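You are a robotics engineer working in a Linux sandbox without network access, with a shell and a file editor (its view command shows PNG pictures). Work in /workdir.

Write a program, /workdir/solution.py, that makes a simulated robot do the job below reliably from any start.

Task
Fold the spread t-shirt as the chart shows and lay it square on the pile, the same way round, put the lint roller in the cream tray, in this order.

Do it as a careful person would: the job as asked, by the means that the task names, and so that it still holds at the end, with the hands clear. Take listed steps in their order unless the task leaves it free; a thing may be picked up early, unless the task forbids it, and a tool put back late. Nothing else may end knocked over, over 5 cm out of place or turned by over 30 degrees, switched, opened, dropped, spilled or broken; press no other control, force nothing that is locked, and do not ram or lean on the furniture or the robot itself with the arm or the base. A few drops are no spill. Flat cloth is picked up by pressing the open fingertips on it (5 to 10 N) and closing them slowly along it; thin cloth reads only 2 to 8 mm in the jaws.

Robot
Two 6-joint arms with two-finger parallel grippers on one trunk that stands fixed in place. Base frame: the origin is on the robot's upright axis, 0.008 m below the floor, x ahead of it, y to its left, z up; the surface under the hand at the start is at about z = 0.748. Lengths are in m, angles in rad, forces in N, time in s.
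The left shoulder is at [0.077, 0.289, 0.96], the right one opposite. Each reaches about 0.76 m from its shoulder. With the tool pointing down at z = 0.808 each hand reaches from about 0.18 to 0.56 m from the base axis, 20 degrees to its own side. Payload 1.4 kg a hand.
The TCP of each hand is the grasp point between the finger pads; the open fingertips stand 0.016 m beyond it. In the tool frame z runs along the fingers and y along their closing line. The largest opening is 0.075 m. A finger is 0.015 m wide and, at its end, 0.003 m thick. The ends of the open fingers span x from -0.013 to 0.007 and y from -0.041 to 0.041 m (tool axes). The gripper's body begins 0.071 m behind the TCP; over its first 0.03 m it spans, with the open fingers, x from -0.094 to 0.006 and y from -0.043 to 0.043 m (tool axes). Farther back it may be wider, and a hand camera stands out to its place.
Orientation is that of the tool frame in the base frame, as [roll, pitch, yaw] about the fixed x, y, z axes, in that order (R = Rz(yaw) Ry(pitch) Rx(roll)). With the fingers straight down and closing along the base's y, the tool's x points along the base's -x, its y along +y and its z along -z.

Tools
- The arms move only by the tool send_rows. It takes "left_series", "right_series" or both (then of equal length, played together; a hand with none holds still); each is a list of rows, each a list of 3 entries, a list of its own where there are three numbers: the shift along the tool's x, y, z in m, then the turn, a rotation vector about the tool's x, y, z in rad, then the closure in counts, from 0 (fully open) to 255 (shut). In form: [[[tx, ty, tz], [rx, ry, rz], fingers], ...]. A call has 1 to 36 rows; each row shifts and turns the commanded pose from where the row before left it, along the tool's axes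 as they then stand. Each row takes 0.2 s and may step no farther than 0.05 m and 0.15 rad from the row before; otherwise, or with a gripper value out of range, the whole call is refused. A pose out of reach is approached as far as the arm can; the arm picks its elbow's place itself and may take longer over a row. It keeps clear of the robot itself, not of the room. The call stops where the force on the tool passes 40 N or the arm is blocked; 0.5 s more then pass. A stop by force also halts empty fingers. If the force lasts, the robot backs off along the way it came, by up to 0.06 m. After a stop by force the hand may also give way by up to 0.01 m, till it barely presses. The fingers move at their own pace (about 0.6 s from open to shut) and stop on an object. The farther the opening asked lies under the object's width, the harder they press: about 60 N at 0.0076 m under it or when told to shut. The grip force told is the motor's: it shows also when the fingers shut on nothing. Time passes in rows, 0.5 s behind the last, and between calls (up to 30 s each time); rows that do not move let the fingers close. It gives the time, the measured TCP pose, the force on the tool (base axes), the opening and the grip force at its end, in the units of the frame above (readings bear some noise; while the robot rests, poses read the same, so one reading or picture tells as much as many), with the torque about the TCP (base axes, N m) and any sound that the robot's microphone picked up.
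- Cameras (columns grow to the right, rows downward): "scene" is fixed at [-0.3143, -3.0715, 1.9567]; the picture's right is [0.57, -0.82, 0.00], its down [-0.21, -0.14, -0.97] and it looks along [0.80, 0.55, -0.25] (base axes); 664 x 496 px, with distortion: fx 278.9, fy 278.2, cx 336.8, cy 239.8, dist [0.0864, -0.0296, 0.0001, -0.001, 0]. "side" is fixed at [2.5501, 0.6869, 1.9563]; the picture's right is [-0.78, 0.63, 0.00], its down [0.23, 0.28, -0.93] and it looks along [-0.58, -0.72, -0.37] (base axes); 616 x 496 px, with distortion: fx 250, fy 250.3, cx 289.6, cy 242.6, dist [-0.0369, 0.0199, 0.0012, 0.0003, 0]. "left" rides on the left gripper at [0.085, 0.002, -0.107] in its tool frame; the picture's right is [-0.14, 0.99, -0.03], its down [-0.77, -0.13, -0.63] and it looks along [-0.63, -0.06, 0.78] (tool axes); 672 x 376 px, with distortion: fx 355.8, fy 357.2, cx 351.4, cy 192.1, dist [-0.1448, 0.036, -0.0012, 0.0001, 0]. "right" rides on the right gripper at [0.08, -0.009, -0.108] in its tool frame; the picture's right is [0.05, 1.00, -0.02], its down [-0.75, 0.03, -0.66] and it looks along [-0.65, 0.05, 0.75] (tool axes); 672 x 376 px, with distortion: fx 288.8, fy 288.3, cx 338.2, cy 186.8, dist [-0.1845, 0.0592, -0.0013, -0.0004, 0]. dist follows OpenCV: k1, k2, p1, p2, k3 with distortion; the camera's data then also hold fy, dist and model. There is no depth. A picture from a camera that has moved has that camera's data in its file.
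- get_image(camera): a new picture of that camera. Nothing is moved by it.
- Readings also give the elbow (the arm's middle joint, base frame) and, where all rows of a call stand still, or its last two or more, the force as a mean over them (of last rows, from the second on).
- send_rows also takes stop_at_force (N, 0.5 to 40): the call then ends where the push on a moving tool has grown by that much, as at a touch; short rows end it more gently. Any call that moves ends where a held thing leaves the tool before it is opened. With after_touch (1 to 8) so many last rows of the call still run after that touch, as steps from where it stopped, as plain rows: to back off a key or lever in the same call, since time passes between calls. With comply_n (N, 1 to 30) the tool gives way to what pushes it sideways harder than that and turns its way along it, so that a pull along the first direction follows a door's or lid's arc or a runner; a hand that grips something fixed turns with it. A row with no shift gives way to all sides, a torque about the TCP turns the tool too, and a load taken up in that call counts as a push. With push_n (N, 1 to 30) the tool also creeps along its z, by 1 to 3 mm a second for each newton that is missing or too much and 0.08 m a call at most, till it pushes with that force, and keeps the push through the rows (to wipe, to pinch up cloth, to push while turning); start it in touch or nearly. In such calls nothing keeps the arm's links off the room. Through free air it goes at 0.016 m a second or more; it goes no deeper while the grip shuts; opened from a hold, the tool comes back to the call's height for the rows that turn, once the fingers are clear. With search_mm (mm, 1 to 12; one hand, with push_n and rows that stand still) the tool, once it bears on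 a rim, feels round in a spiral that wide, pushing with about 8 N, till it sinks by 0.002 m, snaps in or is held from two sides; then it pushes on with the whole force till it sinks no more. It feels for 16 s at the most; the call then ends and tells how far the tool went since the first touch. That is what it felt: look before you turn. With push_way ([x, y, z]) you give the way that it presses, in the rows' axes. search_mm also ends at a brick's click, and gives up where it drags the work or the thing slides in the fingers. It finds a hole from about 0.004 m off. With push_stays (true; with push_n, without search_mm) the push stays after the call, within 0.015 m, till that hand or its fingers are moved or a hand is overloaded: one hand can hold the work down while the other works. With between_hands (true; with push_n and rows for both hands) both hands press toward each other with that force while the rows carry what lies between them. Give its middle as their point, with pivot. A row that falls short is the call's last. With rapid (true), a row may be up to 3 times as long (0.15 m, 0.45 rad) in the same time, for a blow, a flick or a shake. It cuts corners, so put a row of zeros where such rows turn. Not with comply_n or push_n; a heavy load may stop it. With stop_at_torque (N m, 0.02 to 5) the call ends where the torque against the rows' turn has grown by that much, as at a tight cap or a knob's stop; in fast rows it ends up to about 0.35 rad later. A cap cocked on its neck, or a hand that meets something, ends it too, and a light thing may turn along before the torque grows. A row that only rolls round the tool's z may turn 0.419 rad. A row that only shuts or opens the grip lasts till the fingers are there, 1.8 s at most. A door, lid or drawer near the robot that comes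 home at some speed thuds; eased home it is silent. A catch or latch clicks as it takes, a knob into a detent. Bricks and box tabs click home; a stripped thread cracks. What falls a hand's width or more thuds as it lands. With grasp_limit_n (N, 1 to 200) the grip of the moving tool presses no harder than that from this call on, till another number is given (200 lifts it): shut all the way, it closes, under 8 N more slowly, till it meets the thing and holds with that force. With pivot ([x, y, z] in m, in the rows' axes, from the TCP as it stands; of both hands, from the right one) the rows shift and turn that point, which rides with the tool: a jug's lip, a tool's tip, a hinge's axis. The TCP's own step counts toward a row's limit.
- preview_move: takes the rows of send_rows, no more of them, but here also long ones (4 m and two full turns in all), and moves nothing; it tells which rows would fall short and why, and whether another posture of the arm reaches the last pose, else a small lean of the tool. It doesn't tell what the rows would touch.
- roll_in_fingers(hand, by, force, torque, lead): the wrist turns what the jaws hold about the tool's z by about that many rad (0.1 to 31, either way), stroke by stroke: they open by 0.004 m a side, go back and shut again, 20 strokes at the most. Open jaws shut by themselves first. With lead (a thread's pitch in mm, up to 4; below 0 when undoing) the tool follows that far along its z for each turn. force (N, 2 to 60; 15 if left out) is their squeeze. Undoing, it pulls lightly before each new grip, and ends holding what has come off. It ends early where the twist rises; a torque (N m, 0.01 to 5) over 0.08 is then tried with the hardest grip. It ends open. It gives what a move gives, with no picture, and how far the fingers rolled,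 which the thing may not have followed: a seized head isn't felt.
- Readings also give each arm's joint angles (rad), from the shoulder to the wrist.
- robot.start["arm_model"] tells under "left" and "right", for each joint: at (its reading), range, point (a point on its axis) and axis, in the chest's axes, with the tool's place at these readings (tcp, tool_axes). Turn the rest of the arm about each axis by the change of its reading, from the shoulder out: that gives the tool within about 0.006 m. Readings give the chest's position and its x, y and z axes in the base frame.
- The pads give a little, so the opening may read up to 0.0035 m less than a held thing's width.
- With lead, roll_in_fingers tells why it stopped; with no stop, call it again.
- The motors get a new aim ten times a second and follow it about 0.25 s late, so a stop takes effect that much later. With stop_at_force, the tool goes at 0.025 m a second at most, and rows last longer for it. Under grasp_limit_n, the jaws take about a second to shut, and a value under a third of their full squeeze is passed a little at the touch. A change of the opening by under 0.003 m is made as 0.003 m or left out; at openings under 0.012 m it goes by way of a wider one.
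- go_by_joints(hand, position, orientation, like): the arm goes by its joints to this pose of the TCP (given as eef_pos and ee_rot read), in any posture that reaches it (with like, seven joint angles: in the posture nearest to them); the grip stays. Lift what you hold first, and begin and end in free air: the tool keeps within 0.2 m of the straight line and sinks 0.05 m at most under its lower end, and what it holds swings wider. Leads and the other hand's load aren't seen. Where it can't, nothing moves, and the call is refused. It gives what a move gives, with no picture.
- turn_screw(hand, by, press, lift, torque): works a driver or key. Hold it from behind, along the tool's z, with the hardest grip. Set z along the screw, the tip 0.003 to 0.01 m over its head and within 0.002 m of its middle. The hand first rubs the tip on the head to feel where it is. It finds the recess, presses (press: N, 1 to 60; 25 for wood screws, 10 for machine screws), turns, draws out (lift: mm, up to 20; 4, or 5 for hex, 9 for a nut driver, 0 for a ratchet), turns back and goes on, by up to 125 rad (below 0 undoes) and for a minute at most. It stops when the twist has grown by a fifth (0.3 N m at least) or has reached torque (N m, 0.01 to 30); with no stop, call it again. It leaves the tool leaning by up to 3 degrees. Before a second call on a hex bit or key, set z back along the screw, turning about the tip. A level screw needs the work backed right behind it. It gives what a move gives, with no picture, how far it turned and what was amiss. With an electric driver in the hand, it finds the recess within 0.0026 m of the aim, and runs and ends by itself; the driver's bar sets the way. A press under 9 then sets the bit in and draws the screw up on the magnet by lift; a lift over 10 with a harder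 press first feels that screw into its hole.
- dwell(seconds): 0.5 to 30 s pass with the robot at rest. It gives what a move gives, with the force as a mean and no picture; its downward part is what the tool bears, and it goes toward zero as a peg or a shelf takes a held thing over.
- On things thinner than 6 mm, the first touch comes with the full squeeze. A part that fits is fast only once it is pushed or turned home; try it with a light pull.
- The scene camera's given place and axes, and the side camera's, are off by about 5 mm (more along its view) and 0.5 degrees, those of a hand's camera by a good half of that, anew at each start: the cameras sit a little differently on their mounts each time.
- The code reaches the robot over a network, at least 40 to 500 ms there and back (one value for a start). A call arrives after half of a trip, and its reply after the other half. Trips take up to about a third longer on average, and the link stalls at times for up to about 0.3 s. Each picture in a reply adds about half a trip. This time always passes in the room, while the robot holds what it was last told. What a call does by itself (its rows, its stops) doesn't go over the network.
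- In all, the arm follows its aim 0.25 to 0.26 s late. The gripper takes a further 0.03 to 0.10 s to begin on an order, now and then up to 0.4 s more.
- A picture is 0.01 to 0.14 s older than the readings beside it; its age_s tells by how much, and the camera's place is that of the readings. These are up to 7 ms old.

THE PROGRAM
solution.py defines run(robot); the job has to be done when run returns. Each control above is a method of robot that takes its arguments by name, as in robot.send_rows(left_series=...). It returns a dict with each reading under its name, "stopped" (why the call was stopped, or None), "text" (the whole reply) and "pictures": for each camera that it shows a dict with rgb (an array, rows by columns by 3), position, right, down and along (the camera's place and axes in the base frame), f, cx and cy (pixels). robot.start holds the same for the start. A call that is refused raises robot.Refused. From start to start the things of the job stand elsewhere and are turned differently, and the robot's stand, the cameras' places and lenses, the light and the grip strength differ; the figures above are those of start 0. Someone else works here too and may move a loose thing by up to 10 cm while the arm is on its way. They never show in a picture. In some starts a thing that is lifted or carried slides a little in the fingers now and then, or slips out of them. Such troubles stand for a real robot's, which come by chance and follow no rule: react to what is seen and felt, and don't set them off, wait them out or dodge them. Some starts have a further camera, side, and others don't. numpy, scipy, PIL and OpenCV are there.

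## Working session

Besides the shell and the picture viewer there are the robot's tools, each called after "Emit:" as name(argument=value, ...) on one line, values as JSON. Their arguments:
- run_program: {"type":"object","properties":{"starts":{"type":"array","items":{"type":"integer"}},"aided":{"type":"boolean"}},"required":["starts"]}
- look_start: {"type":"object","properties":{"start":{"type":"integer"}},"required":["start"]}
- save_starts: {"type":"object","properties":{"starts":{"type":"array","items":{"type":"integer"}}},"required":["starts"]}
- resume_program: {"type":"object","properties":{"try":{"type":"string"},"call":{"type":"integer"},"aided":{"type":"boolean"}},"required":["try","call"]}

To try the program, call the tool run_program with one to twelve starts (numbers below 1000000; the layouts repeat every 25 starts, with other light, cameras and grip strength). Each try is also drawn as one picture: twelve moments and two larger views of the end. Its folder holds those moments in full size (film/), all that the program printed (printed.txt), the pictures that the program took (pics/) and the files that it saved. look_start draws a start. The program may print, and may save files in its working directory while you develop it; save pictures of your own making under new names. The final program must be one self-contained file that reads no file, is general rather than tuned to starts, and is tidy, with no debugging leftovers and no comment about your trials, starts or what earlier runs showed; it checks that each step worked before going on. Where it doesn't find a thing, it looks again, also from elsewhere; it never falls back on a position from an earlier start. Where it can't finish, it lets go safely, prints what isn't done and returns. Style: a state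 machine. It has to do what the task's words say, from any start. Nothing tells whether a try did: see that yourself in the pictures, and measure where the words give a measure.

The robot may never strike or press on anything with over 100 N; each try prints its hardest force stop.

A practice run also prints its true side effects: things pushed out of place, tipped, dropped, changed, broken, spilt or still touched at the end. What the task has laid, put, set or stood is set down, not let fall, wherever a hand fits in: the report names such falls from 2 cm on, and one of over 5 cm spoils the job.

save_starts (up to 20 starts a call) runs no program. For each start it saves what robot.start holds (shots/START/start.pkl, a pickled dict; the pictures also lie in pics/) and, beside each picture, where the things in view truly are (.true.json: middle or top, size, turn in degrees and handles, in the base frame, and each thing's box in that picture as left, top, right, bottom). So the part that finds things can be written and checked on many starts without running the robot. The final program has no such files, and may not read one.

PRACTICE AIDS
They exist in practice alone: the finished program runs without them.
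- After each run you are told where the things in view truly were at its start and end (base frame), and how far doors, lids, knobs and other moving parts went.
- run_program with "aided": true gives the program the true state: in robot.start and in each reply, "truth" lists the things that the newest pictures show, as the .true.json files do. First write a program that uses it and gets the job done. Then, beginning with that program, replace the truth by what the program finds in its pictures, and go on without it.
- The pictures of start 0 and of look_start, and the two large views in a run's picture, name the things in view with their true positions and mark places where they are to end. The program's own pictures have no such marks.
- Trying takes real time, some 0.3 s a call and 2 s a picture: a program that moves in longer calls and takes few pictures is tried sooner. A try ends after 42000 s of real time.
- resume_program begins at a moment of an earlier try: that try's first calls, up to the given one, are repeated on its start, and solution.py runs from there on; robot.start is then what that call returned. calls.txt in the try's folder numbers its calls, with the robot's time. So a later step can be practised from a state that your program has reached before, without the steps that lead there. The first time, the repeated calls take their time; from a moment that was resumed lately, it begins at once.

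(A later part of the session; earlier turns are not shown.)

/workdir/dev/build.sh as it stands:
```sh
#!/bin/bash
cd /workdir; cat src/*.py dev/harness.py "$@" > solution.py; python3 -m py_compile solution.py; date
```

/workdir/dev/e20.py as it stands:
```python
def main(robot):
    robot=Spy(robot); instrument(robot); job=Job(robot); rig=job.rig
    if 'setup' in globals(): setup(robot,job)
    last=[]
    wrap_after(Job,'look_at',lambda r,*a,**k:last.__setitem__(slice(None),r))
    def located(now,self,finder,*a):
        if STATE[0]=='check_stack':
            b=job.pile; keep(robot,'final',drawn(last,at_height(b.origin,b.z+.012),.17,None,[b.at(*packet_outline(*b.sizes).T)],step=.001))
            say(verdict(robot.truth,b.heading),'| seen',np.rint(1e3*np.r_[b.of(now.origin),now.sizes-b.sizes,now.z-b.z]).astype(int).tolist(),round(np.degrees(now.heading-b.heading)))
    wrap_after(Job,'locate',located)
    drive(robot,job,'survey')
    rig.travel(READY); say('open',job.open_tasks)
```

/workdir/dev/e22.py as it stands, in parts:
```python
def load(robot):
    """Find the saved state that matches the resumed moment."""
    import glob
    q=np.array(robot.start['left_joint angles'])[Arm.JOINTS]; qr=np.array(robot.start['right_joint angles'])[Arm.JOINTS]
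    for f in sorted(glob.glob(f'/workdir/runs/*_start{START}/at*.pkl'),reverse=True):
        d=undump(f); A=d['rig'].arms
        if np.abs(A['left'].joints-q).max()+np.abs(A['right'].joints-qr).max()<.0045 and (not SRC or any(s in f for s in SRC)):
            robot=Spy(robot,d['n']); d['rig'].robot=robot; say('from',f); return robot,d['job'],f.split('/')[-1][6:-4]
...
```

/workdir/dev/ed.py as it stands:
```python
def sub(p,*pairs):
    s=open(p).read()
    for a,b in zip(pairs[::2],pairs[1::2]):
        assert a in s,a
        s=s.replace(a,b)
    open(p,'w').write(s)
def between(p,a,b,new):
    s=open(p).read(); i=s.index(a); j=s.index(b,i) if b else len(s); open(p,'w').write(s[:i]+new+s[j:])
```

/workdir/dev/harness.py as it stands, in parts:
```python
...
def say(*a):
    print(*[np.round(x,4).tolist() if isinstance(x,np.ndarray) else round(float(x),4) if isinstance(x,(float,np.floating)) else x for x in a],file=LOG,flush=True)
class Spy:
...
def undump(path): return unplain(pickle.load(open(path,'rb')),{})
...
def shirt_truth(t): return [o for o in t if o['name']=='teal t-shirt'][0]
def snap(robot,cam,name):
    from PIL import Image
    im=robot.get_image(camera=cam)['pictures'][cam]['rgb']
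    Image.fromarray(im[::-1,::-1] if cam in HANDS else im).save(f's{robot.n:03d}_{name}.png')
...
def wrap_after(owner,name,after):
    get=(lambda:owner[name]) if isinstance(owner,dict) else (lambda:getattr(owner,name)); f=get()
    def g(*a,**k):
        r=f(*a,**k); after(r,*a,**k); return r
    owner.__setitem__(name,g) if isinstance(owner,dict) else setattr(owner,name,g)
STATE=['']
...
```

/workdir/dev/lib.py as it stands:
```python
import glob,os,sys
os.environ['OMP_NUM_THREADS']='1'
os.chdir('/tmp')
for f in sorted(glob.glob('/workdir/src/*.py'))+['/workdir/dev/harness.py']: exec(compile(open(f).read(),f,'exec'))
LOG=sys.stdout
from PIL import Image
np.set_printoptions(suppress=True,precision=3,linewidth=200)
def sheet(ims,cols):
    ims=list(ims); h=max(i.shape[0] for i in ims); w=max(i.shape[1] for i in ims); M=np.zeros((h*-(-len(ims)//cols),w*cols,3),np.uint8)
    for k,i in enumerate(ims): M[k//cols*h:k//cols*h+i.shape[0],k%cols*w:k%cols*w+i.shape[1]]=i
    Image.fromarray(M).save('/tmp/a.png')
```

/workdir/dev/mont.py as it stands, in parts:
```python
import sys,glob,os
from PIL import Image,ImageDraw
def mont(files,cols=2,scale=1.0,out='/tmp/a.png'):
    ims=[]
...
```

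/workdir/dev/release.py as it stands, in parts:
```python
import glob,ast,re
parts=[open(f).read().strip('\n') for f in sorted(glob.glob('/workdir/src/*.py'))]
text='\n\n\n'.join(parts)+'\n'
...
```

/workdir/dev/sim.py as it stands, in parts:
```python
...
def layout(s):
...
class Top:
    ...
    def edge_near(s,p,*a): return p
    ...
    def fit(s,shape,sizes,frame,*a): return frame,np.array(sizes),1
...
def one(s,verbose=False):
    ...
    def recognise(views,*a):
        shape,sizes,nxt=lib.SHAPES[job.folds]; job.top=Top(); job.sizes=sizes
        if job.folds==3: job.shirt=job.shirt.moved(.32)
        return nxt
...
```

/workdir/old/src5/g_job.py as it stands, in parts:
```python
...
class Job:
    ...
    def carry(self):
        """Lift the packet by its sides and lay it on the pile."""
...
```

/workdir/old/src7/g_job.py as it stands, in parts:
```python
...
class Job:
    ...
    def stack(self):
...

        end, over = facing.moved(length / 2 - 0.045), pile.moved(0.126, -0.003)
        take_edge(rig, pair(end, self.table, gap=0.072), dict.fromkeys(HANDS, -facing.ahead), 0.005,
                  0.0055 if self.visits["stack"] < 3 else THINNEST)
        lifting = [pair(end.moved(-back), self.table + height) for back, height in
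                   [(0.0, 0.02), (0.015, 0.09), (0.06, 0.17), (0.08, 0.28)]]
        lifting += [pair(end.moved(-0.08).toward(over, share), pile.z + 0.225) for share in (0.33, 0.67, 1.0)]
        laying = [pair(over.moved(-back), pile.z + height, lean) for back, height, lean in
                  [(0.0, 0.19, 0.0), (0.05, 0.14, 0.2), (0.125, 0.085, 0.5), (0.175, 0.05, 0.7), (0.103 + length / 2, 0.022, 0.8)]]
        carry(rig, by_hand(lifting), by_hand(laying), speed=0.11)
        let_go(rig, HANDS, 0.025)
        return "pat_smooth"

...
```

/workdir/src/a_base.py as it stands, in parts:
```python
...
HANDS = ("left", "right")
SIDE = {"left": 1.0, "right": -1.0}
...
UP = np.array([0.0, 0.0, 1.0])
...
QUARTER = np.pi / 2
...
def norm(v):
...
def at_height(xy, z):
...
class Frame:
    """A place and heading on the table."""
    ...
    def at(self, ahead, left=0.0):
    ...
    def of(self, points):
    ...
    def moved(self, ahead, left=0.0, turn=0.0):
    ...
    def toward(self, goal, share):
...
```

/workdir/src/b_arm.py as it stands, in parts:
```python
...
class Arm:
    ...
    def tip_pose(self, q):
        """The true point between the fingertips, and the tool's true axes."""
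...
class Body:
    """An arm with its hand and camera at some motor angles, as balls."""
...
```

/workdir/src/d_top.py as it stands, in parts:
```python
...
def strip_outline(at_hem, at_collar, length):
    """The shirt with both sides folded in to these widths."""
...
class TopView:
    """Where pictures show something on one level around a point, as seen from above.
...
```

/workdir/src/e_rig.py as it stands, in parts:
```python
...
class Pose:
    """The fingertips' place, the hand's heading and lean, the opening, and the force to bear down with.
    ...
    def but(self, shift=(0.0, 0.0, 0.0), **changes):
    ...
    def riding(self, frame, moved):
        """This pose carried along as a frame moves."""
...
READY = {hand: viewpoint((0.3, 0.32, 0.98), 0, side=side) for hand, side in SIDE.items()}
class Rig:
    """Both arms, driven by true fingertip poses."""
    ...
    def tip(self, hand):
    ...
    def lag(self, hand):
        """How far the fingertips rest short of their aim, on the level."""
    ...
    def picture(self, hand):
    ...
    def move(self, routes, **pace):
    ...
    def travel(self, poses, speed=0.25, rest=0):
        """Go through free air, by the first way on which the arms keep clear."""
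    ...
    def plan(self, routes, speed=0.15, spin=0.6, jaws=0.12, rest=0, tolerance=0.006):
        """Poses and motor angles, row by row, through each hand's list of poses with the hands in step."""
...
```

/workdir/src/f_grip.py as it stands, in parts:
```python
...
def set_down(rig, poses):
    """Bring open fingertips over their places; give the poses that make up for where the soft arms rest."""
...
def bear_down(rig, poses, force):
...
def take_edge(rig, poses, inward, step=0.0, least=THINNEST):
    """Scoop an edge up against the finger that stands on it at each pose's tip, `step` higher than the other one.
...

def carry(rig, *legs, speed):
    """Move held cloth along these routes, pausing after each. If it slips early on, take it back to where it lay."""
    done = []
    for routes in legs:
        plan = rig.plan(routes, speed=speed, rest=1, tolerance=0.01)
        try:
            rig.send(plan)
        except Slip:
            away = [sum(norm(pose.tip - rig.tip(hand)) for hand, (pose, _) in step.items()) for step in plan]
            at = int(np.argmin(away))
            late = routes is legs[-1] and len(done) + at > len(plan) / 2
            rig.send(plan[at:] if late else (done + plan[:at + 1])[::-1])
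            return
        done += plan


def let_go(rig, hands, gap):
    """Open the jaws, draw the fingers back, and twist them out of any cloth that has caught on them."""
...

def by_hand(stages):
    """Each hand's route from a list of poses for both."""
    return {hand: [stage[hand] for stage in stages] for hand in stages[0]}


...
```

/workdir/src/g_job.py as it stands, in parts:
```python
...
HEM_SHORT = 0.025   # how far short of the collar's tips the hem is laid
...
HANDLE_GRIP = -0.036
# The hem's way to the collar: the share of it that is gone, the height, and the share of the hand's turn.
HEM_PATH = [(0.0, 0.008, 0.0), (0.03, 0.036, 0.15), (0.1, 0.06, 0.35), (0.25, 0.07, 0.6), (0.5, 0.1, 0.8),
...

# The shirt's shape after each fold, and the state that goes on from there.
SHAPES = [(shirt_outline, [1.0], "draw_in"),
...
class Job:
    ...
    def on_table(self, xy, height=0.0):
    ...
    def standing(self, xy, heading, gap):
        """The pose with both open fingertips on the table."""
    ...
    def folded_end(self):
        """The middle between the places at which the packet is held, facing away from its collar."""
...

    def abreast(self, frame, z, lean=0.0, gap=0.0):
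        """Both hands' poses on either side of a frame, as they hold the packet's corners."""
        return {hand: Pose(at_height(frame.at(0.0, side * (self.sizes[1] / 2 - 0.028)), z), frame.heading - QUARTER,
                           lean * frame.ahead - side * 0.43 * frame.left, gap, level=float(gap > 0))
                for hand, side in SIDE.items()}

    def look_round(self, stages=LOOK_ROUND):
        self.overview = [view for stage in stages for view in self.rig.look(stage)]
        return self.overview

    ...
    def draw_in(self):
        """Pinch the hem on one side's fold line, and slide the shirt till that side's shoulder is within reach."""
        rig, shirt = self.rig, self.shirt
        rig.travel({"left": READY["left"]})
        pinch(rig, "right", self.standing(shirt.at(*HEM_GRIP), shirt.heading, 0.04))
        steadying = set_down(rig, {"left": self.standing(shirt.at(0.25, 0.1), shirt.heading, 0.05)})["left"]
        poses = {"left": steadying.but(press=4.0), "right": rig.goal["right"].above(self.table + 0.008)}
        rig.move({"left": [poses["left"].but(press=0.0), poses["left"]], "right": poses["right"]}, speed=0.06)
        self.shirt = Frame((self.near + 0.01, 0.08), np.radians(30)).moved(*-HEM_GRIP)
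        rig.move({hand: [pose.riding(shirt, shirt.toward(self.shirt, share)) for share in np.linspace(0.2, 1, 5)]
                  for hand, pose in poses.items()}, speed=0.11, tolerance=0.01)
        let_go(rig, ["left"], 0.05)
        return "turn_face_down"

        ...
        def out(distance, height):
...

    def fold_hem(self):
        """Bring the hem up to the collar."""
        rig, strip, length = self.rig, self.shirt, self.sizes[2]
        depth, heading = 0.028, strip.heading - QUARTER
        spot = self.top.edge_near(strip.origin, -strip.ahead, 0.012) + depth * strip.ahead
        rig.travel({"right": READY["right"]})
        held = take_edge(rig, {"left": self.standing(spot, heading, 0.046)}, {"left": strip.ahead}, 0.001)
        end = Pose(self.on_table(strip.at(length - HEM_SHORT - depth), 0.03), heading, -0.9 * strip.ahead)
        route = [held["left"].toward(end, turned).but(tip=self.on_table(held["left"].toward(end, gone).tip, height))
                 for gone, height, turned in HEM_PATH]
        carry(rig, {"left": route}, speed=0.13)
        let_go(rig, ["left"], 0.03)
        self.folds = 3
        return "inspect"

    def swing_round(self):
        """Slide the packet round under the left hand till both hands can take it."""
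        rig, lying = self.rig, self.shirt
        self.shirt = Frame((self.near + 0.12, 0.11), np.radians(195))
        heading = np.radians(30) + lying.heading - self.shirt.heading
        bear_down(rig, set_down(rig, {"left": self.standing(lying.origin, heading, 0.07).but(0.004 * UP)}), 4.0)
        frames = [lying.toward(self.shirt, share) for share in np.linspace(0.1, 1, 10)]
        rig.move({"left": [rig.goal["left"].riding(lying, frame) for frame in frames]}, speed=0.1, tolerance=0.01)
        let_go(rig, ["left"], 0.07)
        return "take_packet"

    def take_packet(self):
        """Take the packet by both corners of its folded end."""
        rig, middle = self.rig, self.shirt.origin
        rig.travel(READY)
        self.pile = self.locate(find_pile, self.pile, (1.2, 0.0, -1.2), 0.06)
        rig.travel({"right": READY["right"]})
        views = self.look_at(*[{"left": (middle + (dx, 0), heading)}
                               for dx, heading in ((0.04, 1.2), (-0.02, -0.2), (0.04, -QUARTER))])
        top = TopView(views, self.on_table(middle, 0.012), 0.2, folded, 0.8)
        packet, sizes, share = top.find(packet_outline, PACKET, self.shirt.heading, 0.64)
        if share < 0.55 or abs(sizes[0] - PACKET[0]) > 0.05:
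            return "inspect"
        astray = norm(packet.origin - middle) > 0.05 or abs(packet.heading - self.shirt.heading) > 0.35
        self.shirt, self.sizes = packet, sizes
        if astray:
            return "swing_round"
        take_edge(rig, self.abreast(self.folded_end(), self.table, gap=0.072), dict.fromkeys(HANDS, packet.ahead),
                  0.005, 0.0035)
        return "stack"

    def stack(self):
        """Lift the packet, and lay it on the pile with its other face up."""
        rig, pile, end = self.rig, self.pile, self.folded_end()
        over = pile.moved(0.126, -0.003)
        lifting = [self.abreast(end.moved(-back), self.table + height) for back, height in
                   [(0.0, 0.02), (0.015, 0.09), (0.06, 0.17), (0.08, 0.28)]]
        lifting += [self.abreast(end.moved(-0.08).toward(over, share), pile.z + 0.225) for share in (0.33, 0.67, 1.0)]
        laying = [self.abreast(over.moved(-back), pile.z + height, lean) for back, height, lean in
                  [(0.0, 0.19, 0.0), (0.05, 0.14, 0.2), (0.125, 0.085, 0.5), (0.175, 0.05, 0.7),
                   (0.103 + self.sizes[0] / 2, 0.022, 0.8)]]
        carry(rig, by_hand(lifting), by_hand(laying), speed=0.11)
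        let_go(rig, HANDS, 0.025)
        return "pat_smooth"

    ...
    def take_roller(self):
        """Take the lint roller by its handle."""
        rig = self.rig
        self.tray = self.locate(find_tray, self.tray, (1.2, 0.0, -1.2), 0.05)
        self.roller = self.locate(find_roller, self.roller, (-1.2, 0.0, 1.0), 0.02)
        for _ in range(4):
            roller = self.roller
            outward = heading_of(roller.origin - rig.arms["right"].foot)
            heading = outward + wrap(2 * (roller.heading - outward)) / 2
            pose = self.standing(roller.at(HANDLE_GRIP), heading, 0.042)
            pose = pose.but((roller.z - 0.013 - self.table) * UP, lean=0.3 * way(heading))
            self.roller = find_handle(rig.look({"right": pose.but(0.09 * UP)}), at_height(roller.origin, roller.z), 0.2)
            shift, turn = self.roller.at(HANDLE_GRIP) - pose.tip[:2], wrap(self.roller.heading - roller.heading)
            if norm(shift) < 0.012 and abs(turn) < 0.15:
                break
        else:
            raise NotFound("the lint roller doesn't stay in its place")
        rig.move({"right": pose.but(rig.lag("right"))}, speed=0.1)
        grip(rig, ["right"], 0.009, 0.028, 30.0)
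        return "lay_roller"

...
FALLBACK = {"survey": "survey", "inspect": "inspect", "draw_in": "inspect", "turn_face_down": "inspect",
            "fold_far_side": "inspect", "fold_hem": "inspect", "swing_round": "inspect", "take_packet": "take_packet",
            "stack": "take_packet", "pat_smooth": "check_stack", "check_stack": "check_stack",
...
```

View /tmp/a.png

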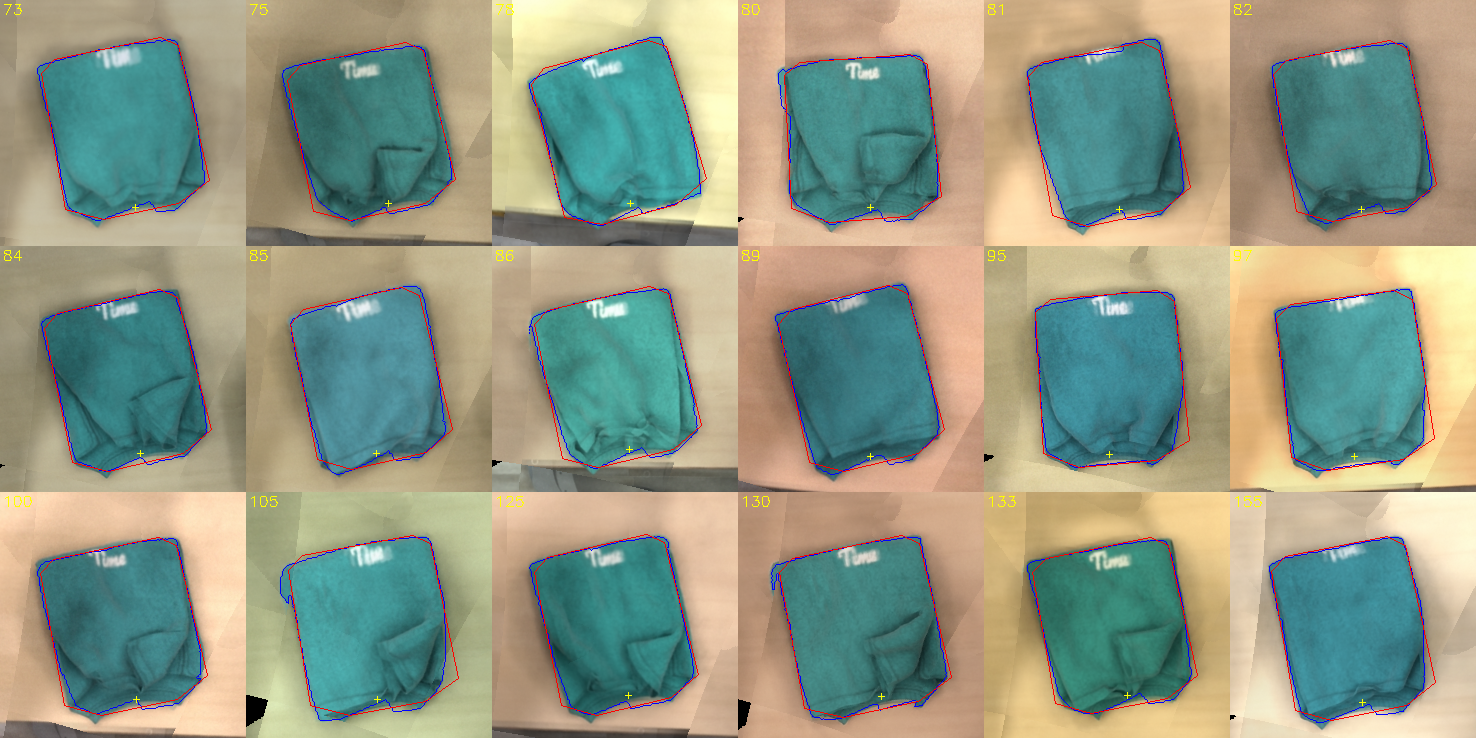

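```bash
cd /workdir/dev && cat > two.py <<'EOF'
from lib import *
class R: start=pickle.load(open('/workdir/shots/0/start.pkl','rb'))
def mk():
    rig=Rig(R); rig.table=.748; rig.allowed=lambda p:True
    def send(plan):
        for step in plan:
            for hand,(pose,q) in step.items():
                a=rig.arms[hand]; a.aim_joints=a.joints=q; a.gap=pose.gap; rig.goal[hand]=pose
    rig.send=send; rig.travel(READY); return rig
def show(rig): return ' '.join(f"{h[0]} h{np.degrees(G.heading):.0f} {np.degrees(G.lean).round().astype(int).tolist()} m{1e3*norm(G.tip-rig.goal[h].tip):.0f}" for h in HANDS for G in [Pose.of(*rig.arms[h].tip_pose(rig.arms[h].joints),0)])
if __name__=='__main__':
    r=mk(); print(r.arms['left'].low,r.arms['left'].high)
    for near in (.265,.32):
      for hd,y in ((90,.045),(70,.06),(55,.07),(40,.08)):
        for sg in ((1,-1) if hd==90 else (1,)):
            rig=mk(); F=Frame((near+.095,y),np.radians(hd)); out=[]
            def pair(F,z,gap=0.,back=0.): return {h:Pose(at_height(F.at(0,sg*s*.068),z),F.heading-QUARTER,-sg*s*.43*F.left-back*F.ahead,gap,level=float(gap>0)) for h,s in SIDE.items()}
            try:
                rig.travel(pair(F,.748,.046)); out.append(show(rig))
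                rig.move(pair(F.moved(-.02),.95),tolerance=.01); out.append(show(rig))
                rig.move(pair(F.moved(.2),.778,back=.5),tolerance=.01); out.append(show(rig))
            except Trouble as e: out.append('X')
            print(near,hd,sg,' | '.join(out))
EOF
python3 two.py
```

```text
[-2.523 -1.476  0.6   -1.476  0.095 -1.999] [2.959 1.999 2.994 1.476 3.047 1.999]
0.265 90 1 l h3 [39, 2] m1 r h-30 [-5, 4] m2 | X
0.265 90 -1 l h7 [-13, -2] m1 r h2 [35, 1] m1 | l h8 [-9, -27] m1 r h1 [37, 6] m1 | l h2 [-19, -30] m0 r h-12 [5, 17] m2
0.265 70 1 l h-20 [27, -9] m0 r h-37 [-13, 10] m1 | l h-20 [26, -10] m0 r h-27 [-10, 25] m0 | l h-19 [14, -38] m0 r h-42 [17, 35] m2
0.265 55 1 l h-35 [20, -14] m0 r h-38 [-18, 14] m0 | l h-35 [20, -14] m0 r h-38 [-11, 22] m0 | l h-35 [4, -38] m0 r h-60 [16, 36] m2
0.265 40 1 l h-50 [16, -19] m0 r h-50 [-16, 19] m0 | l h-50 [16, -19] m0 r h-51 [-14, 20] m0 | l h-50 [-6, -37] m0 r h-74 [12, 37] m2
0.32 90 1 l h0 [25, 0] m0 r h-62 [-9, 20] m3 | l h1 [34, -13] m1 r h-6 [0, 39] m1 | l h1 [25, -33] m1 r h-7 [26, 35] m3
0.32 90 -1 l h23 [-2, -1] m1 r h-4 [45, -4] m1 | l h4 [-1, -35] m1 r h-1 [36, 13] m1 | l h4 [-9, -29] m0 r h7 [47, 7] m1
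0.32 70 1 l h-20 [23, -8] m0 r h-60 [-9, 18] m2 | l h-21 [28, -13] m0 r h-32 [-3, 33] m1 | l h-19 [13, -38] m0 r h-42 [30, 38] m3
0.32 55 1 l h-35 [21, -15] m0 r h-57 [-11, 17] m1 | l h-35 [21, -15] m0 r h-42 [-5, 27] m1 | l h-35 [4, -38] m0 r h-64 [30, 38] m3
0.32 40 1 l h-50 [16, -19] m0 r h-54 [-14, 19] m0 | l h-50 [16, -19] m0 r h-53 [-8, 24] m0 | l h-50 [-6, -37] m0 r h-76 [28, 38] m3
```

```bash
cd /workdir && cp -r src old/src8 && cd dev && cat > /tmp/t.py <<'EOF'
import sys; sys.path.insert(0,'/workdir/dev')
from ed import *
S='/workdir/src/'
between(S+'g_job.py',"# The hem's way to the collar","# The shirt's shape after",'''# The hem's way to the collar: distance along the shirt, height, and the hands' lean.
HEM_LIFT = [(0.0, 0.01, 0.0), (-0.01, 0.06, 0.0), (-0.05, 0.13, 0.0), (-0.08, 0.18, 0.0)]
HEM_LAY = [(-0.19, 0.18, 0.0), (-0.125, 0.16, 0.2), (-0.055, 0.12, 0.4), (-0.008, 0.07, 0.6), (0.0, 0.028, 0.6)]
HEM_DRAG = 0.17     # how far the collar follows as the hem is lifted

''')
between(S+'g_job.py','    def fold_hem(self):','    def swing_round(','''    def fold_hem(self):
        """Lift the hem by both corners, which draws the collar within both arms' reach, and lay it up to that."""
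        rig, strip, (width, _, length) = self.rig, self.shirt, self.sizes
        depth, ahead, poses = 0.032, at_height(strip.ahead, 0.0), {}
        for hand, side in SIDE.items():
            edge = self.top.edge_near(strip.at(0.0, side * (0.029 - width / 2)), -strip.ahead, 0.012)
            poses[hand] = self.standing(edge + depth * strip.ahead, strip.heading - QUARTER, 0.052)
            poses[hand].lean = (0.43 * side - 0.2) * strip.left
        held = take_edge(rig, poses, dict.fromkeys(HANDS, strip.ahead), 0.002)

        def along(path, start):
            return {hand: [pose.but((start + gone) * ahead + height * UP, lean=pose.lean - lean * strip.ahead, level=0.0)
                           for gone, height, lean in path] for hand, pose in held.items()}

        carry(rig, along(HEM_LIFT, 0.0), along(HEM_LAY, length - HEM_SHORT - 2 * depth - HEM_DRAG), speed=0.12)
        rig.move({hand: [pose.but(gap=0.02), pose.but(0.025 * ahead, gap=0.02)] for hand, pose in rig.goal.items()},
                 speed=0.06, tolerance=0.03)
        let_go(rig, HANDS, 0.02)
        self.folds, self.shirt = 3, strip.moved(-HEM_DRAG)
        return "inspect"

''')
EOF
python3 /tmp/t.py; ROWS=1 python3 sim.py 5 > /tmp/o.txt; sed -n '/^fold_hem/,/^take_pack/p' /tmp/o.txt | cut -c1-120; tail -1 /tmp/o.txt
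```

```text
fold_hem
  rows 11 0.58 l [0.427 0.024 0.788] h40 [-20. -14.] m1 r [0.295 0.022 0.786] h-33 [13. -6.] m2
  rows 7 0.60 l [0.426 0.023 0.747] h9 [-9.  1.] m1 r [0.293 0.023 0.747] h-1 [42.  1.] m1
  rows 3 0.01 l [0.426 0.034 0.747] h7 [-10.   2.] m1 r [0.293 0.034 0.747] h-1 [42.  3.] m1
5 near 0.265 pile [ 0.36 -0.24] 10 t 94 jump 0.60 clear 1.000 cpu 3 fold_hem [213] the arms can't get to [[0.43, -0.01, 
5 near 0.265 pile [ 0.36 -0.24] 10 t 94 jump 0.60 clear 1.000 cpu 3 fold_hem [213] the arms can't get to [[0.43, -0.01, 0.86], [0.29, -0.01, 0.86]]
```

```bash
cd /workdir/dev && cat > /tmp/t.py <<'EOF'
import sys; sys.path.insert(0,'/workdir/dev')
from sim import *
from scipy.spatial import cKDTree
out=[]
for s in range(25):
    T=layout(s); t=T['teal t-shirt']; C=np.array(t['own_corners']+[t['neck']])[:,:2]; P=np.array(T['folded teal t-shirt']['corners'])[:,:2]
    near=np.clip(np.r_[C,P][:,0].min()-.035,.265,.32); g=T.get('t-shirt price sign'); ch=T.get('folding chart')
    out.append(f"{s} n{near:.3f} pile_y {P[:,1].max():.2f} sign {np.round(g['centre'][:2],2).tolist() if g else None}")
print(*[' | '.join(out[i:i+3]) for i in range(0,25,3)],sep='\n'); print(g)
EOF
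python3 /tmp/t.py
```

```text
0 n0.265 pile_y -0.13 sign None | 1 n0.287 pile_y -0.15 sign None | 2 n0.265 pile_y -0.13 sign None
3 n0.265 pile_y -0.14 sign None | 4 n0.265 pile_y -0.14 sign None | 5 n0.265 pile_y -0.14 sign None
6 n0.265 pile_y -0.13 sign None | 7 n0.265 pile_y -0.20 sign None | 8 n0.265 pile_y -0.22 sign None
9 n0.265 pile_y -0.06 sign None | 10 n0.265 pile_y -0.08 sign None | 11 n0.265 pile_y -0.12 sign None
12 n0.265 pile_y -0.10 sign None | 13 n0.265 pile_y -0.10 sign None | 14 n0.265 pile_y -0.25 sign None
15 n0.265 pile_y -0.15 sign None | 16 n0.277 pile_y -0.09 sign None | 17 n0.277 pile_y -0.08 sign None
18 n0.265 pile_y -0.05 sign None | 19 n0.265 pile_y -0.12 sign None | 20 n0.265 pile_y -0.06 sign None
21 n0.265 pile_y -0.06 sign None | 22 n0.265 pile_y -0.09 sign None | 23 n0.265 pile_y -0.14 sign None
24 n0.265 pile_y -0.15 sign None
None
```

```bash
cd /workdir/dev && cat > /tmp/t.py <<'EOF'
import sys; sys.path.insert(0,'/workdir/dev')
from lib import *
S={}
for f in glob.glob('/workdir/runs/0[23]*/at*.pkl'):
    s=int(re.findall(r'start(\d+)',f)[0])%25
    if s in S: continue
    for t in pickle.load(open(f,'rb'))['truth'] or []:
        if 'sign' in t['name']: S[s]=t
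print({s:np.round(t['centre'][:2],2).tolist() for s,t in sorted(S.items())}); print({k:v for k,v in S[5].items() if k in('size','yaw')})
EOF
python3 /tmp/t.py
```

```text
{0: [0.87, 0.21], 4: [0.85, 0.1], 5: [0.8, 0.18], 6: [0.78, 0.22], 7: [0.83, 0.14], 8: [0.79, 0.15], 9: [0.77, 0.32], 10: [0.84, 0.26], 12: [0.87, 0.15], 15: [0.79, 0.25], 20: [0.83, 0.27], 21: [0.86, 0.29], 23: [0.8, 0.2]}
{'size': [0.133, 0.04, 0.086], 'yaw': -67.0}
```

```bash
cd /workdir/dev && cat > /tmp/t.py <<'EOF'
import sys; sys.path.insert(0,'/workdir/dev')
from ed import *
S='/workdir/src/'
sub(S+'f_grip.py','def carry(rig','''def slide(rig, hands, start, goal):
    """Move what lies under these hands from one frame to another."""
    frames = [start.toward(goal, share) for share in np.linspace(0.1, 1, 10)]
    rig.move({hand: [rig.goal[hand].riding(start, frame) for frame in frames] for hand in hands},
             speed=0.11, tolerance=0.01)


def carry(rig''')
between(S+'g_job.py','    def fold_hem(self):','    def swing_round(','''    def slant(self):
        """Slide the shirt round till both hands can take its hem."""
        rig, lying = self.rig, self.shirt
        self.shirt = Frame((self.near + 0.085, 0.07), SLANT)
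        bear_down(rig, set_down(rig, {hand: self.standing(lying.at(ahead), lying.heading - turn, 0.06).but(0.002 * UP)
                                      for hand, ahead, turn in (("left", 0.32, QUARTER), ("right", 0.07, 0.0))}), 4.0)
        slide(rig, HANDS, lying, self.shirt)
        let_go(rig, HANDS, 0.06)
        return "inspect"

    def fold_hem(self):
        """Lift the hem by both corners, which draws the collar within both arms' reach, and lay it up to that."""
        rig, strip, (width, _, length) = self.rig, self.shirt, self.sizes
        if abs(strip.heading - SLANT) > 0.2 or strip.origin[0] < self.near + 0.06:
            return "slant"
        hem = Frame(self.top.edge_near(strip.origin, -strip.ahead, 0.012), strip.heading).moved(HEM_DEPTH)
        end = strip.moved(length - HEM_DRAG - HEM_SHORT - HEM_DEPTH)
        take_edge(rig, abreast(hem, width, self.table, gap=0.052), dict.fromkeys(HANDS, strip.ahead), 0.002)
        carry(rig, *[by_hand([abreast(frame.moved(gone), width, self.table + height, lean) for gone, height, lean in path])
                     for frame, path in ((hem, HEM_LIFT), (end, HEM_LAY))], speed=0.12)
        rig.move({hand: [pose.but(gap=0.02), pose.but(at_height(0.025 * strip.ahead, 0.0), gap=0.02)]
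                  for hand, pose in rig.goal.items()}, speed=0.06, tolerance=0.03)
        let_go(rig, HANDS, 0.02)
        self.folds, self.shirt = 3, strip.moved(-HEM_DRAG / 2)
        return "inspect"

''')
between(S+'g_job.py','    def abreast(','    def look_round(','')
sub(S+'f_grip.py','def by_hand(','''def abreast(frame, width, z, lean=0.0, gap=0.0):
    """Both hands' poses on either side of a frame, as they hold the corners of an edge of that width."""
    return {hand: Pose(at_height(frame.at(0.0, side * (width / 2 - 0.028)), z), frame.heading - QUARTER,
                       lean * frame.ahead - side * 0.43 * frame.left, gap, level=float(gap > 0))
            for hand, side in SIDE.items()}


def by_hand(''')
sub(S+'g_job.py','self.abreast(self.folded_end(), ','abreast(self.folded_end(), sizes[1], ',
'self.abreast(end.moved(-back), ','abreast(end.moved(-back), width, ',
'self.abreast(end.moved(-0.08).toward(over, share), ','abreast(end.moved(-0.08).toward(over, share), width, ',
'self.abreast(over.moved(-back), ','abreast(over.moved(-back), width, ',
'rig, pile, end = self.rig, self.pile, self.folded_end()','rig, pile, end, (length, width) = self.rig, self.pile, self.folded_end(), self.sizes',
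'0.103 + self.sizes[0] / 2','0.103 + length / 2',
'(-0.125, 0.16, 0.2), (-0.055, 0.12, 0.4), (-0.008, 0.07, 0.6), (0.0, 0.028, 0.6)','(-0.125, 0.16, -0.1), (-0.055, 0.12, -0.2), (-0.008, 0.07, -0.4), (0.0, 0.028, -0.4)',
'HEM_DRAG = 0.17 ','SLANT = np.radians(55)\nHEM_DEPTH = 0.032\nHEM_DRAG = 0.17 ',
'''        frames = [lying.toward(self.shirt, share) for share in np.linspace(0.1, 1, 10)]
        rig.move({"left": [rig.goal["left"].riding(lying, frame) for frame in frames]}, speed=0.1, tolerance=0.01)
''','''        slide(rig, ["left"], lying, self.shirt)
''',
'''        rig.move({hand: [pose.riding(shirt, shirt.toward(self.shirt, share)) for share in np.linspace(0.2, 1, 5)]
                  for hand, pose in poses.items()}, speed=0.11, tolerance=0.01)
''','''        slide(rig, HANDS, shirt, self.shirt)
''',
'heading = np.radians(30) + lying.heading - self.shirt.heading','heading = (lying.heading - self.shirt.heading) / 2 - 0.35')
EOF
python3 /tmp/t.py; sed -i 's/job.shirt=job.shirt.moved(.32)/job.shirt=job.shirt.moved(.32-HEM_DRAG\/2)/' sim.py; ROWS=1 python3 sim.py 5 > /tmp/o.txt; sed -n '/^fold_hem/,/^take_pack/p' /tmp/o.txt | cut -c1-120; tail -1 /tmp/o.txt
```

```text
fold_hem
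slant
  rows 10 0.21 l [0.36  0.337 0.788] h0 [-0.  0.] m0 r [0.36  0.087 0.788] h90 [0. 1.] m0
  rows 6 0.03 l [0.36  0.337 0.748] h0 [-0.  0.] m0 r [0.36  0.087 0.748] h90 [-0. -0.] m0
  rows 10 0.15 l [0.534 0.332 0.748] h-35 [ 0. -0.] m0 r [0.39  0.127 0.748] h55 [ 7. 11.] m0
  rows 2 0.01 l [0.534 0.332 0.748] h-35 [0. 0.] m0 r [0.39  0.127 0.748] h55 [ 8. 10.] m0
  rows 10 0.13 l [0.534 0.332 0.813] h-35 [0. 0.] m0 r [0.39  0.127 0.813] h55 [ 9. 12.] m0
inspect
  rows 14 0.22 l [0.547 0.274 0.976] h90 [  9. -10.] m0 r [ 0.374 -0.015  0.965] h90 [ 8. -1.] m0
  rows 9 0.23 l [0.469 0.33  0.958] h-0 [4. 1.] m0 r [0.316 0.046 0.967] h-0 [-3.  9.] m0
fold_hem
  rows 9 0.29 l [0.299 0.113 0.787] h-41 [ 18. -13.] m0 r [0.408 0.036 0.787] h-35 [-20.  17.] m0
  rows 7 0.22 l [0.299 0.113 0.747] h-35 [ 21. -12.] m0 r [0.408 0.036 0.747] h-35 [-19.  16.] m0
  rows 3 0.03 l [0.305 0.122 0.747] h-35 [ 22. -11.] m0 r [0.414 0.045 0.747] h-35 [-18.  17.] m0
  rows 14 0.10 l [0.268 0.069 0.926] h-35 [ 20. -14.] m0 r [ 0.377 -0.008  0.926] h-36 [-16.  17.] m0
  rows 16 0.13 l [0.416 0.28  0.774] h-35 [  7. -33.] m0 r [0.524 0.202 0.774] h-59 [16. 37.] m2
  rows 4 0.05 l [0.43  0.301 0.774] h-35 [  7. -33.] m0 r [0.538 0.222 0.774] h-61 [22. 40.] m3
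  rows 0 0.00
  rows 10 0.14 l [0.426 0.32  0.833] h-35 [  7. -33.] m0 r [0.557 0.225 0.833] h-64 [26. 43.] m3
inspect
  rows 11 0.28 l [0.432 0.267 0.964] h0 [ 1. -1.] m0 r [ 0.281 -0.008  0.974] h-0 [-6.  5.] m0
  rows 9 0.23 l [0.516 0.209 0.98 ] h90 [  5. -11.] m0 r [ 0.339 -0.067  0.973] h90 [ 5. -6.] m0
swing_round
  rows 17 0.21 l [0.436 0.193 0.79 ] h-90 [-0.  0.] m0
  rows 6 0.03 l [0.436 0.193 0.75 ] h-90 [-0.  0.] m0
       l [0.434 0.19  0.75 ] h-85 [ 0. -0.]
       l [0.433 0.187 0.75 ] h-81 [ 0. -0.]
       l [0.431 0.185 0.75 ] h-76 [ 0. -0.]
       l [0.429 0.182 0.75 ] h-71 [ 0. -0.]
       l [0.428 0.179 0.75 ] h-67 [ 0. -0.]
       l [0.426 0.176 0.75 ] h-62 [ 0. -0.]
       l [0.424 0.174 0.75 ] h-57 [ 0. -0.]
       l [0.422 0.171 0.75 ] h-53 [ 0. -0.]
       l [0.421 0.168 0.75 ] h-48 [ 0. -0.]
       l [0.419 0.165 0.75 ] h-43 [ 0. -0.]
       l [0.417 0.162 0.75 ] h-39 [ 0. -0.]
       l [0.416 0.16  0.75 ] h-34 [ 0. -0.]
       l [0.414 0.157 0.75 ] h-29 [ 0. -0.]
       l [0.412 0.154 0.75 ] h-25 [-0.  0.]
       l [0.411 0.151 0.75 ] h-20 [-0.  0.]
       l [0.409 0.149 0.75 ] h-15 [-0.  0.]
       l [0.407 0.146 0.75 ] h-11 [-0.  0.]
       l [0.405 0.143 0.75 ] h-6 [-0.  0.]
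       l [0.404 0.14  0.75 ] h-1 [-0.  0.]
       l [0.402 0.138 0.75 ] h3 [-0. -0.]
       l [0.4   0.135 0.75 ] h8 [-0. -0.]
       l [0.399 0.132 0.75 ] h13 [-0. -0.]
       l [0.397 0.129 0.75 ] h17 [-0. -0.]
       l [0.395 0.127 0.75 ] h22 [-0. -0.]
       l [0.394 0.124 0.75 ] h27 [-0. -0.]
       l [0.392 0.121 0.75 ] h31 [-0. -0.]
       l [0.39  0.118 0.75 ] h36 [-0. -0.]
       l [0.388 0.116 0.75 ] h41 [-0. -0.]
       l [0.387 0.113 0.75 ] h45 [-0. -0.]
       l [0.385 0.11  0.75 ] h50 [-0. -0.]
  rows 30 0.09 l [0.385 0.11  0.75 ] h50 [-0. -0.] m0
  rows 2 0.00 l [0.385 0.11  0.75 ] h50 [-0. -0.] m0
  rows 10 0.14 l [0.385 0.11  0.815] h50 [-0. -0.] m0
take_packet
5 near 0.265 pile [ 0.36 -0.24] 10 t 275 jump 0.43 clear 0.035 cpu 6 ok
```

```bash
cd /workdir/dev && sed -i 's/"fold_far_side": "inspect", "fold_hem": "inspect",/"fold_far_side": "inspect", "slant": "inspect", "fold_hem": "inspect",/' ../src/g_job.py && cat > e24.py <<'EOF'
SRC=['035_']; UNTIL='take_roller'
def setup(robot,job):
    S={}
    def tell(name):
        if STATE[0]!='fold_hem': return
        snap(robot,'left',name+'_l'); snap(robot,'right',name+'_r'); t=shirt_truth(robot.truth)
        say(' hem',name,np.rint(1e3*job.shirt.of(np.array(t['own_corners'][:2]+[t['neck']]))).astype(int).tolist())
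    wrap_after(globals(),'take_edge',lambda *a,**k:tell('taken'))
    wrap_after(globals(),'carry',lambda *a,**k:tell('laid'))
EOF
./build.sh dev/e22.py dev/e24.py
```

```text
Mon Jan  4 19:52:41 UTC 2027
```

Emit:
resume_program(try="035_start130", call=99, aided=true)

```text
start 130: the program ran to its end; ended at 303 s after 137 calls; force stops 0; side effects: none; picture: runs/039_start130/film.png
truly, at the start (base frame, m): teal t-shirt middle [0.49, 0.142, 0.749], its own corners (two of the hem, then the upper outer ends) [[0.261, 0.313, 0.748], [0.255, -0.02, 0.749], [0.6, -0.113, 0.749], [0.609, 0.392, 0.749]], the middle of its top edge [0.693, 0.138, 0.748], 100% lying open; lint roller middle [0.351, -0.447, 0.766], turned -79.0 degrees; tee tray top [0.564, -0.332, 0.751], turned -77.0 degrees; folded teal t-shirt middle [0.357, -0.245, 0.796]; folded teal t-shirt middle [0.351, -0.245, 0.776]; folded teal t-shirt middle [0.358, -0.25, 0.756]; cream tray middle [0.564, -0.332, 0.762], turned -77.0 degrees
truly, at the end (base frame, m): teal t-shirt middle [0.343, -0.248, 0.807], its own corners (two of the hem, then the upper outer ends) [[0.408, -0.167, 0.804], [0.408, -0.306, 0.809], [0.4, -0.191, 0.812], [0.373, -0.286, 0.804]], the middle of its top edge [0.473, -0.232, 0.807], 30% lying open; lint roller middle [0.351, -0.447, 0.766], turned -79.0 degrees; tee tray top [0.564, -0.332, 0.751], turned -77.0 degrees; folded teal t-shirt middle [0.351, -0.245, 0.788]; folded teal t-shirt middle [0.35, -0.245, 0.772]; folded teal t-shirt middle [0.358, -0.25, 0.755]; cream tray middle [0.564, -0.332, 0.762], turned -77.0 degrees
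The shirt lies on the pile, within 13 mm of its edges.
```

```bash
cd /workdir && r=$(ls -d runs/0*_start130 | tail -1); cat $r/log.txt | sed 's/, /,/g' | cut -c1-200; python3 dev/mont.py 4 0.6 $r/s*{taken,laid}_?.png $r/s*inspect-stri.png $r/s*inspect-pack.png $r/s*final.png
```

```text
from /workdir/runs/035_start130/at099_fold_hem.pkl
fold_hem 99
slant 99
inspect 109
 fit stri [0.358,0.066] 58 [0.194,0.18,0.432] 1.0
fold_hem 117
   !! call 121 ["left hand out of reach,approached as far as the arm can: row 8 (row 8: the arm would meet the robot's body; short by 0.008 m and 0.017 rad)"] {'left_series': 0.0895386,'right_series':
   !! call 125 ["left hand out of reach,approached as far as the arm can: row 3 (row 3: the arm would meet the robot's body; short by 0.003 m and 0.017 rad)"] {'left_series': 0.0370918,'right_series':
 shut l4.4[4,-1,2] r3.4[1,1,3]
 hem taken [[-1,-66],[10,46],[415,-6]]
 end l4.1[1,0,4] r3.4[-1,-4,7]
 hem laid [[200,-54],[205,46],[275,10]]
inspect 140
 fit pack [0.435,0.211] 61 [0.217,0.199] 0.95
swing_round 148
take_packet 158
 fit pack [0.35,-0.245] 10 [0.232,0.19] 1.0
 fit pack [0.391,0.118] 182 [0.227,0.193] 0.99
 shut l7.7[0,-1,1] r4.6[2,-3,-1]
stack 187
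 end l7.1[7,-3,9] r4.3[1,1,3]
pat_smooth 196
check_stack 222
 fit pack [0.35,-0.248] 7 [0.242,0.197] 0.99
near/far/right/left [12,26,-9,-6] centre [-8,-2] neck 0 top 20 mean 19 n3 | seen [0,-4,10,7,20] -3
```

View /tmp/a.png

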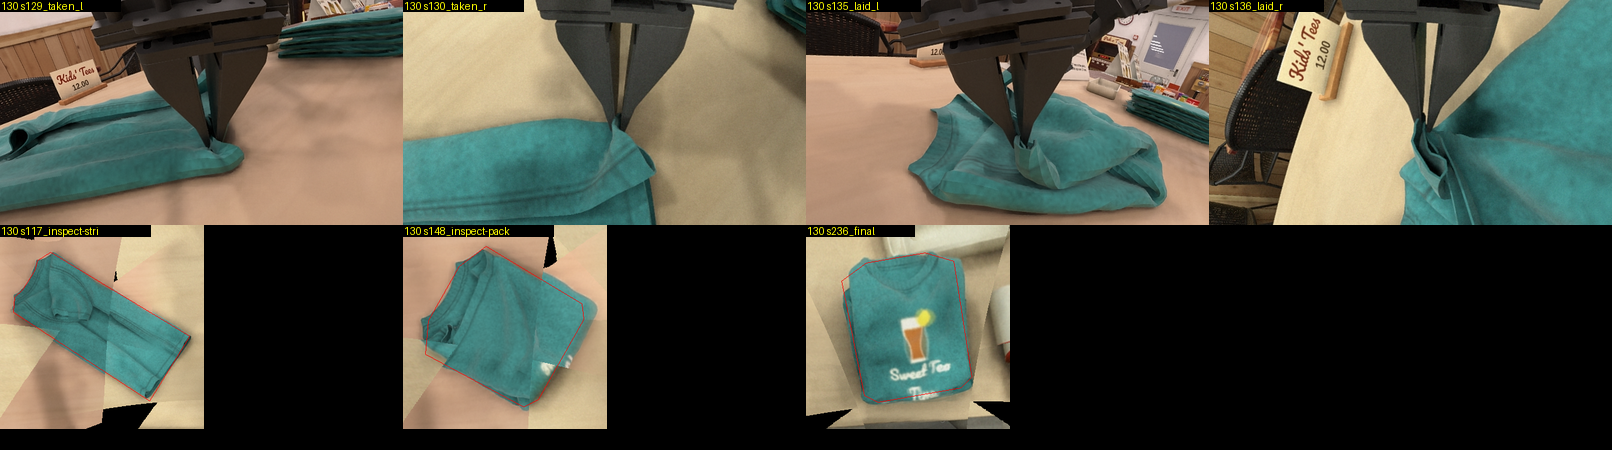

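```bash
cd /workdir; for r in runs/033_* runs/035_*; do echo -n "${r#*start}:$(sed -n '/^take_roller/,/^lay_roller/p' $r/log.txt | grep -E 'fit hand|shut' | tail -2 | sed 's/.*\] [-0-9]* \[//; s/\] [01]\.[0-9]*$//; s/ shut//' | tr -d '\n' | sed 's/, /,/g') | "; done; echo; sed -n '233,241p' runs/035_start155/calls.txt | tr '\n' ';'; cd dev; python3 - <<'EOF'
from lib import *
d=undump('/workdir/runs/035_start155/at240_take_roller.pkl'); rig=d['rig']; a=rig.arms['right']; j=d['job']
print(rig.tip('right'),j.table,j.roller.z,a.force,a.reading[0],np.degrees(rig.goal['right'].lean)); B=Body(a,a.joints); print(B.balls[[11,17,18,23,35]])
for f in sorted(glob.glob('/workdir/runs/03[35]_*/at*_lay_roller.pkl')):
    d=undump(f); rig=d['rig']; print(f.split('start')[1][:3],rig.arms['right'].force.round(0),round(1e3*(rig.goal['right'].tip[2]-rig.table)),end=' | ')
EOF
```

```text
75:1.061 r19.1[-3,0,3] | 78:1.059 r19.0[-1,2,1] | 80:1.039 r18.8[2,-3,1] | 81:1.038 r18.0[0,1,0] | 82:1.073 r19.1[0,0,0] | 83: | 84:1.047 r17.7[1,1,1] | 85:1.027 r18.0[0,-1,1] | 86:1.088 r19.8[-1,1,1] | 89:1.015 r17.9[1,0,0] | 95:0.996 r17.6[2,2,2] | 97:1.057 r18.2[1,1,1] | 100:1.023 r19.0[-1,4,1] | 105:1.074 r18.9[-3,2,0] | 125:1.048 r18.9[-1,1,0] | 130:1.053 r18.9[1,-3,1] | 133:1.083 r20.0[-1,-2,-1] | 155:1.086 r18.7[1,-3,6] | 
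233 367.1 s preview_move;234 370.1 s send_rows;235 370.4 s get_image;236 371.0 s preview_move;237 372.8 s send_rows;238 373.1 s get_image;239 373.7 s preview_move;240 375.8 s send_rows;241 376.1 s preview_move;[ 0.32  -0.441  0.757] 0.7480860282846611 0.7640860282846611 [-1.   0.8 -0.4] [ 0.327 -0.439  0.761] [16.764  3.237]
[[ 0.297 -0.436  1.004]
 [ 0.345 -0.463  0.941]
 [ 0.302 -0.444  0.967]
 [ 0.328 -0.439  0.881]
 [ 0.192 -0.465  0.859]]
75/ [-1. -1.  2.] 3 | 78/ [-1.  0. -0.] 3 | 80/ [-1.  1. -0.] 3 | 81/ [ 1. -1. -0.] 3 | 82/ [ 1. -1.  2.] 3 | 84/ [ 0. -0.  1.] 3 | 85/ [-4.  2.  1.] 3 | 86/ [ 2. -1.  0.] 3 | 89/ [ 1. -1.  2.] 3 | 95/ [0. 0. 2.] 3 | 97/ [-0.  0.  2.] 3 | 100 [-0.  0.  0.] 3 | 105 [-0.  0.  0.] 3 | 125 [-0. -0.  0.] 3 | 130 [ 0. -1.  3.] 3 | 133 [ 1. -3. -0.] 3 | 155 [-2.  1.  6.] 3 | 
```

```bash
cd /workdir/dev && grep -n "turn_back" ../src/*.py; cat > /tmp/t.py <<'EOF'
import sys; sys.path.insert(0,'/workdir/dev')
from ed import *
S='/workdir/src/'
between(S+'g_job.py',"# The hem's way to the collar","# The shirt's shape after",'''SLANT = np.radians(53)  # the shirt's heading at which both hands reach its hem
HEM_DEPTH = 0.032   # how far from its edge the hem is held
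# The hem's way from where it lay, and on to the collar: distance along the shirt, height, and the hands' lean.
HEM_LIFT = [(0.0, 0.01, 0.0), (-0.01, 0.06, 0.0), (-0.05, 0.13, 0.0), (-0.1, 0.19, 0.0), (0.01, 0.175, 0.0)]
HEM_LAY = [(-0.125, 0.16, -0.1), (-0.055, 0.12, -0.2), (-0.008, 0.07, -0.4), (0.0, 0.028, -0.4)]

''')
between(S+'g_job.py','        hem = Frame(self.top.edge_near(strip.origin','    def swing_round(','''        hem = Frame(self.top.edge_near(strip.origin, -strip.ahead, 0.012), strip.heading).moved(HEM_DEPTH)
        take_edge(rig, abreast(hem, width, self.table, gap=0.052), dict.fromkeys(HANDS, strip.ahead), 0.002)

        def follow(frame, path):
            stages = [abreast(frame.moved(gone), width, self.table + height, lean) for gone, height, lean in path]
            carry(rig, by_hand(stages), speed=0.12, turn_back=False)

        follow(hem, HEM_LIFT)
        drawn = strip.moved(-0.165)
        top = TopView([rig.picture("left")], self.on_table(drawn.at(length), 0.003), 0.2)
        seen, _, share = top.fit(lambda: strip_outline(*self.sizes), [], drawn, lambda ahead, left: ahead > length - 0.03)
        if share > 0.5:
            drawn = drawn.moved(drawn.of(seen.at(length))[0] - length)
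        self.folds, self.shirt = 3, drawn.moved(0.08)
        follow(drawn.moved(length - HEM_SHORT - HEM_DEPTH), HEM_LAY)
        rig.move({hand: [pose.but(gap=0.02), pose.but(at_height(0.025 * strip.ahead, 0.0), gap=0.02)]
                  for hand, pose in rig.goal.items()}, speed=0.06, tolerance=0.03)
        let_go(rig, HANDS, 0.02)
        return "inspect"

''')
sub(S+'g_job.py','drawn','lying',
'Frame((self.near + 0.085, 0.07), SLANT)','Frame((self.near + 0.095, 0.065), SLANT)',
'strip.origin[0] < self.near + 0.06','strip.origin[0] < self.near + 0.075',
'''        rig.move({"right": pose.but(rig.lag("right"))}, speed=0.1)
''','''        pose = pose.but(rig.lag("right"))
        rig.move({"right": pose.but(0.025 * UP)}, speed=0.1)
        rig.move({"right": pose}, speed=0.03)
''','pile.moved(0.126, -0.003)','pile.moved(0.123, -0.003)')
sub(S+'f_grip.py','def carry(rig, *legs, speed):','def carry(rig, *legs, speed, turn_back=True):',
'rig.send(plan[at:] if late else (done + plan[:at + 1])[::-1])','rig.send((done + plan[:at + 1])[::-1] if turn_back and not late else plan[at:])')
sub('/workdir/dev/sim.py','.32-HEM_DRAG/2','.24')
sub('/workdir/dev/e24.py',"    wrap_after(globals(),'take_edge',lambda *a,**k:tell('taken'))\n","    wrap_after(TopView,'confirms',lambda *a,**k:say(' carried',[np.rint(1e3*(np.array([t['centre'][2],t['top_z']])-job.table)) for t in robot.truth if t['name']=='lint roller']))\n")
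EOF
python3 /tmp/t.py; python3 sim.py | grep -v '^The ' | cut -c1-170; ./build.sh dev/e24.py dev/e20.py
```

```text
3
bad
0 near 0.265 pile [ 0.39 -0.24] -27 t 280 jump 0.44 clear -0.012 cpu 6 ok
0 near 0.265 pile [ 0.39 -0.24] -27 t 280 jump 0.44 clear -0.012 cpu 6 ok
7 near 0.265 pile [ 0.32 -0.3 ] 4 t 279 jump 0.44 clear -0.003 cpu 5 ok
16 near 0.278 pile [ 0.44 -0.2 ] 12 t 277 jump 0.45 clear -0.005 cpu 6 ok
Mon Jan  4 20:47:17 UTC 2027
```

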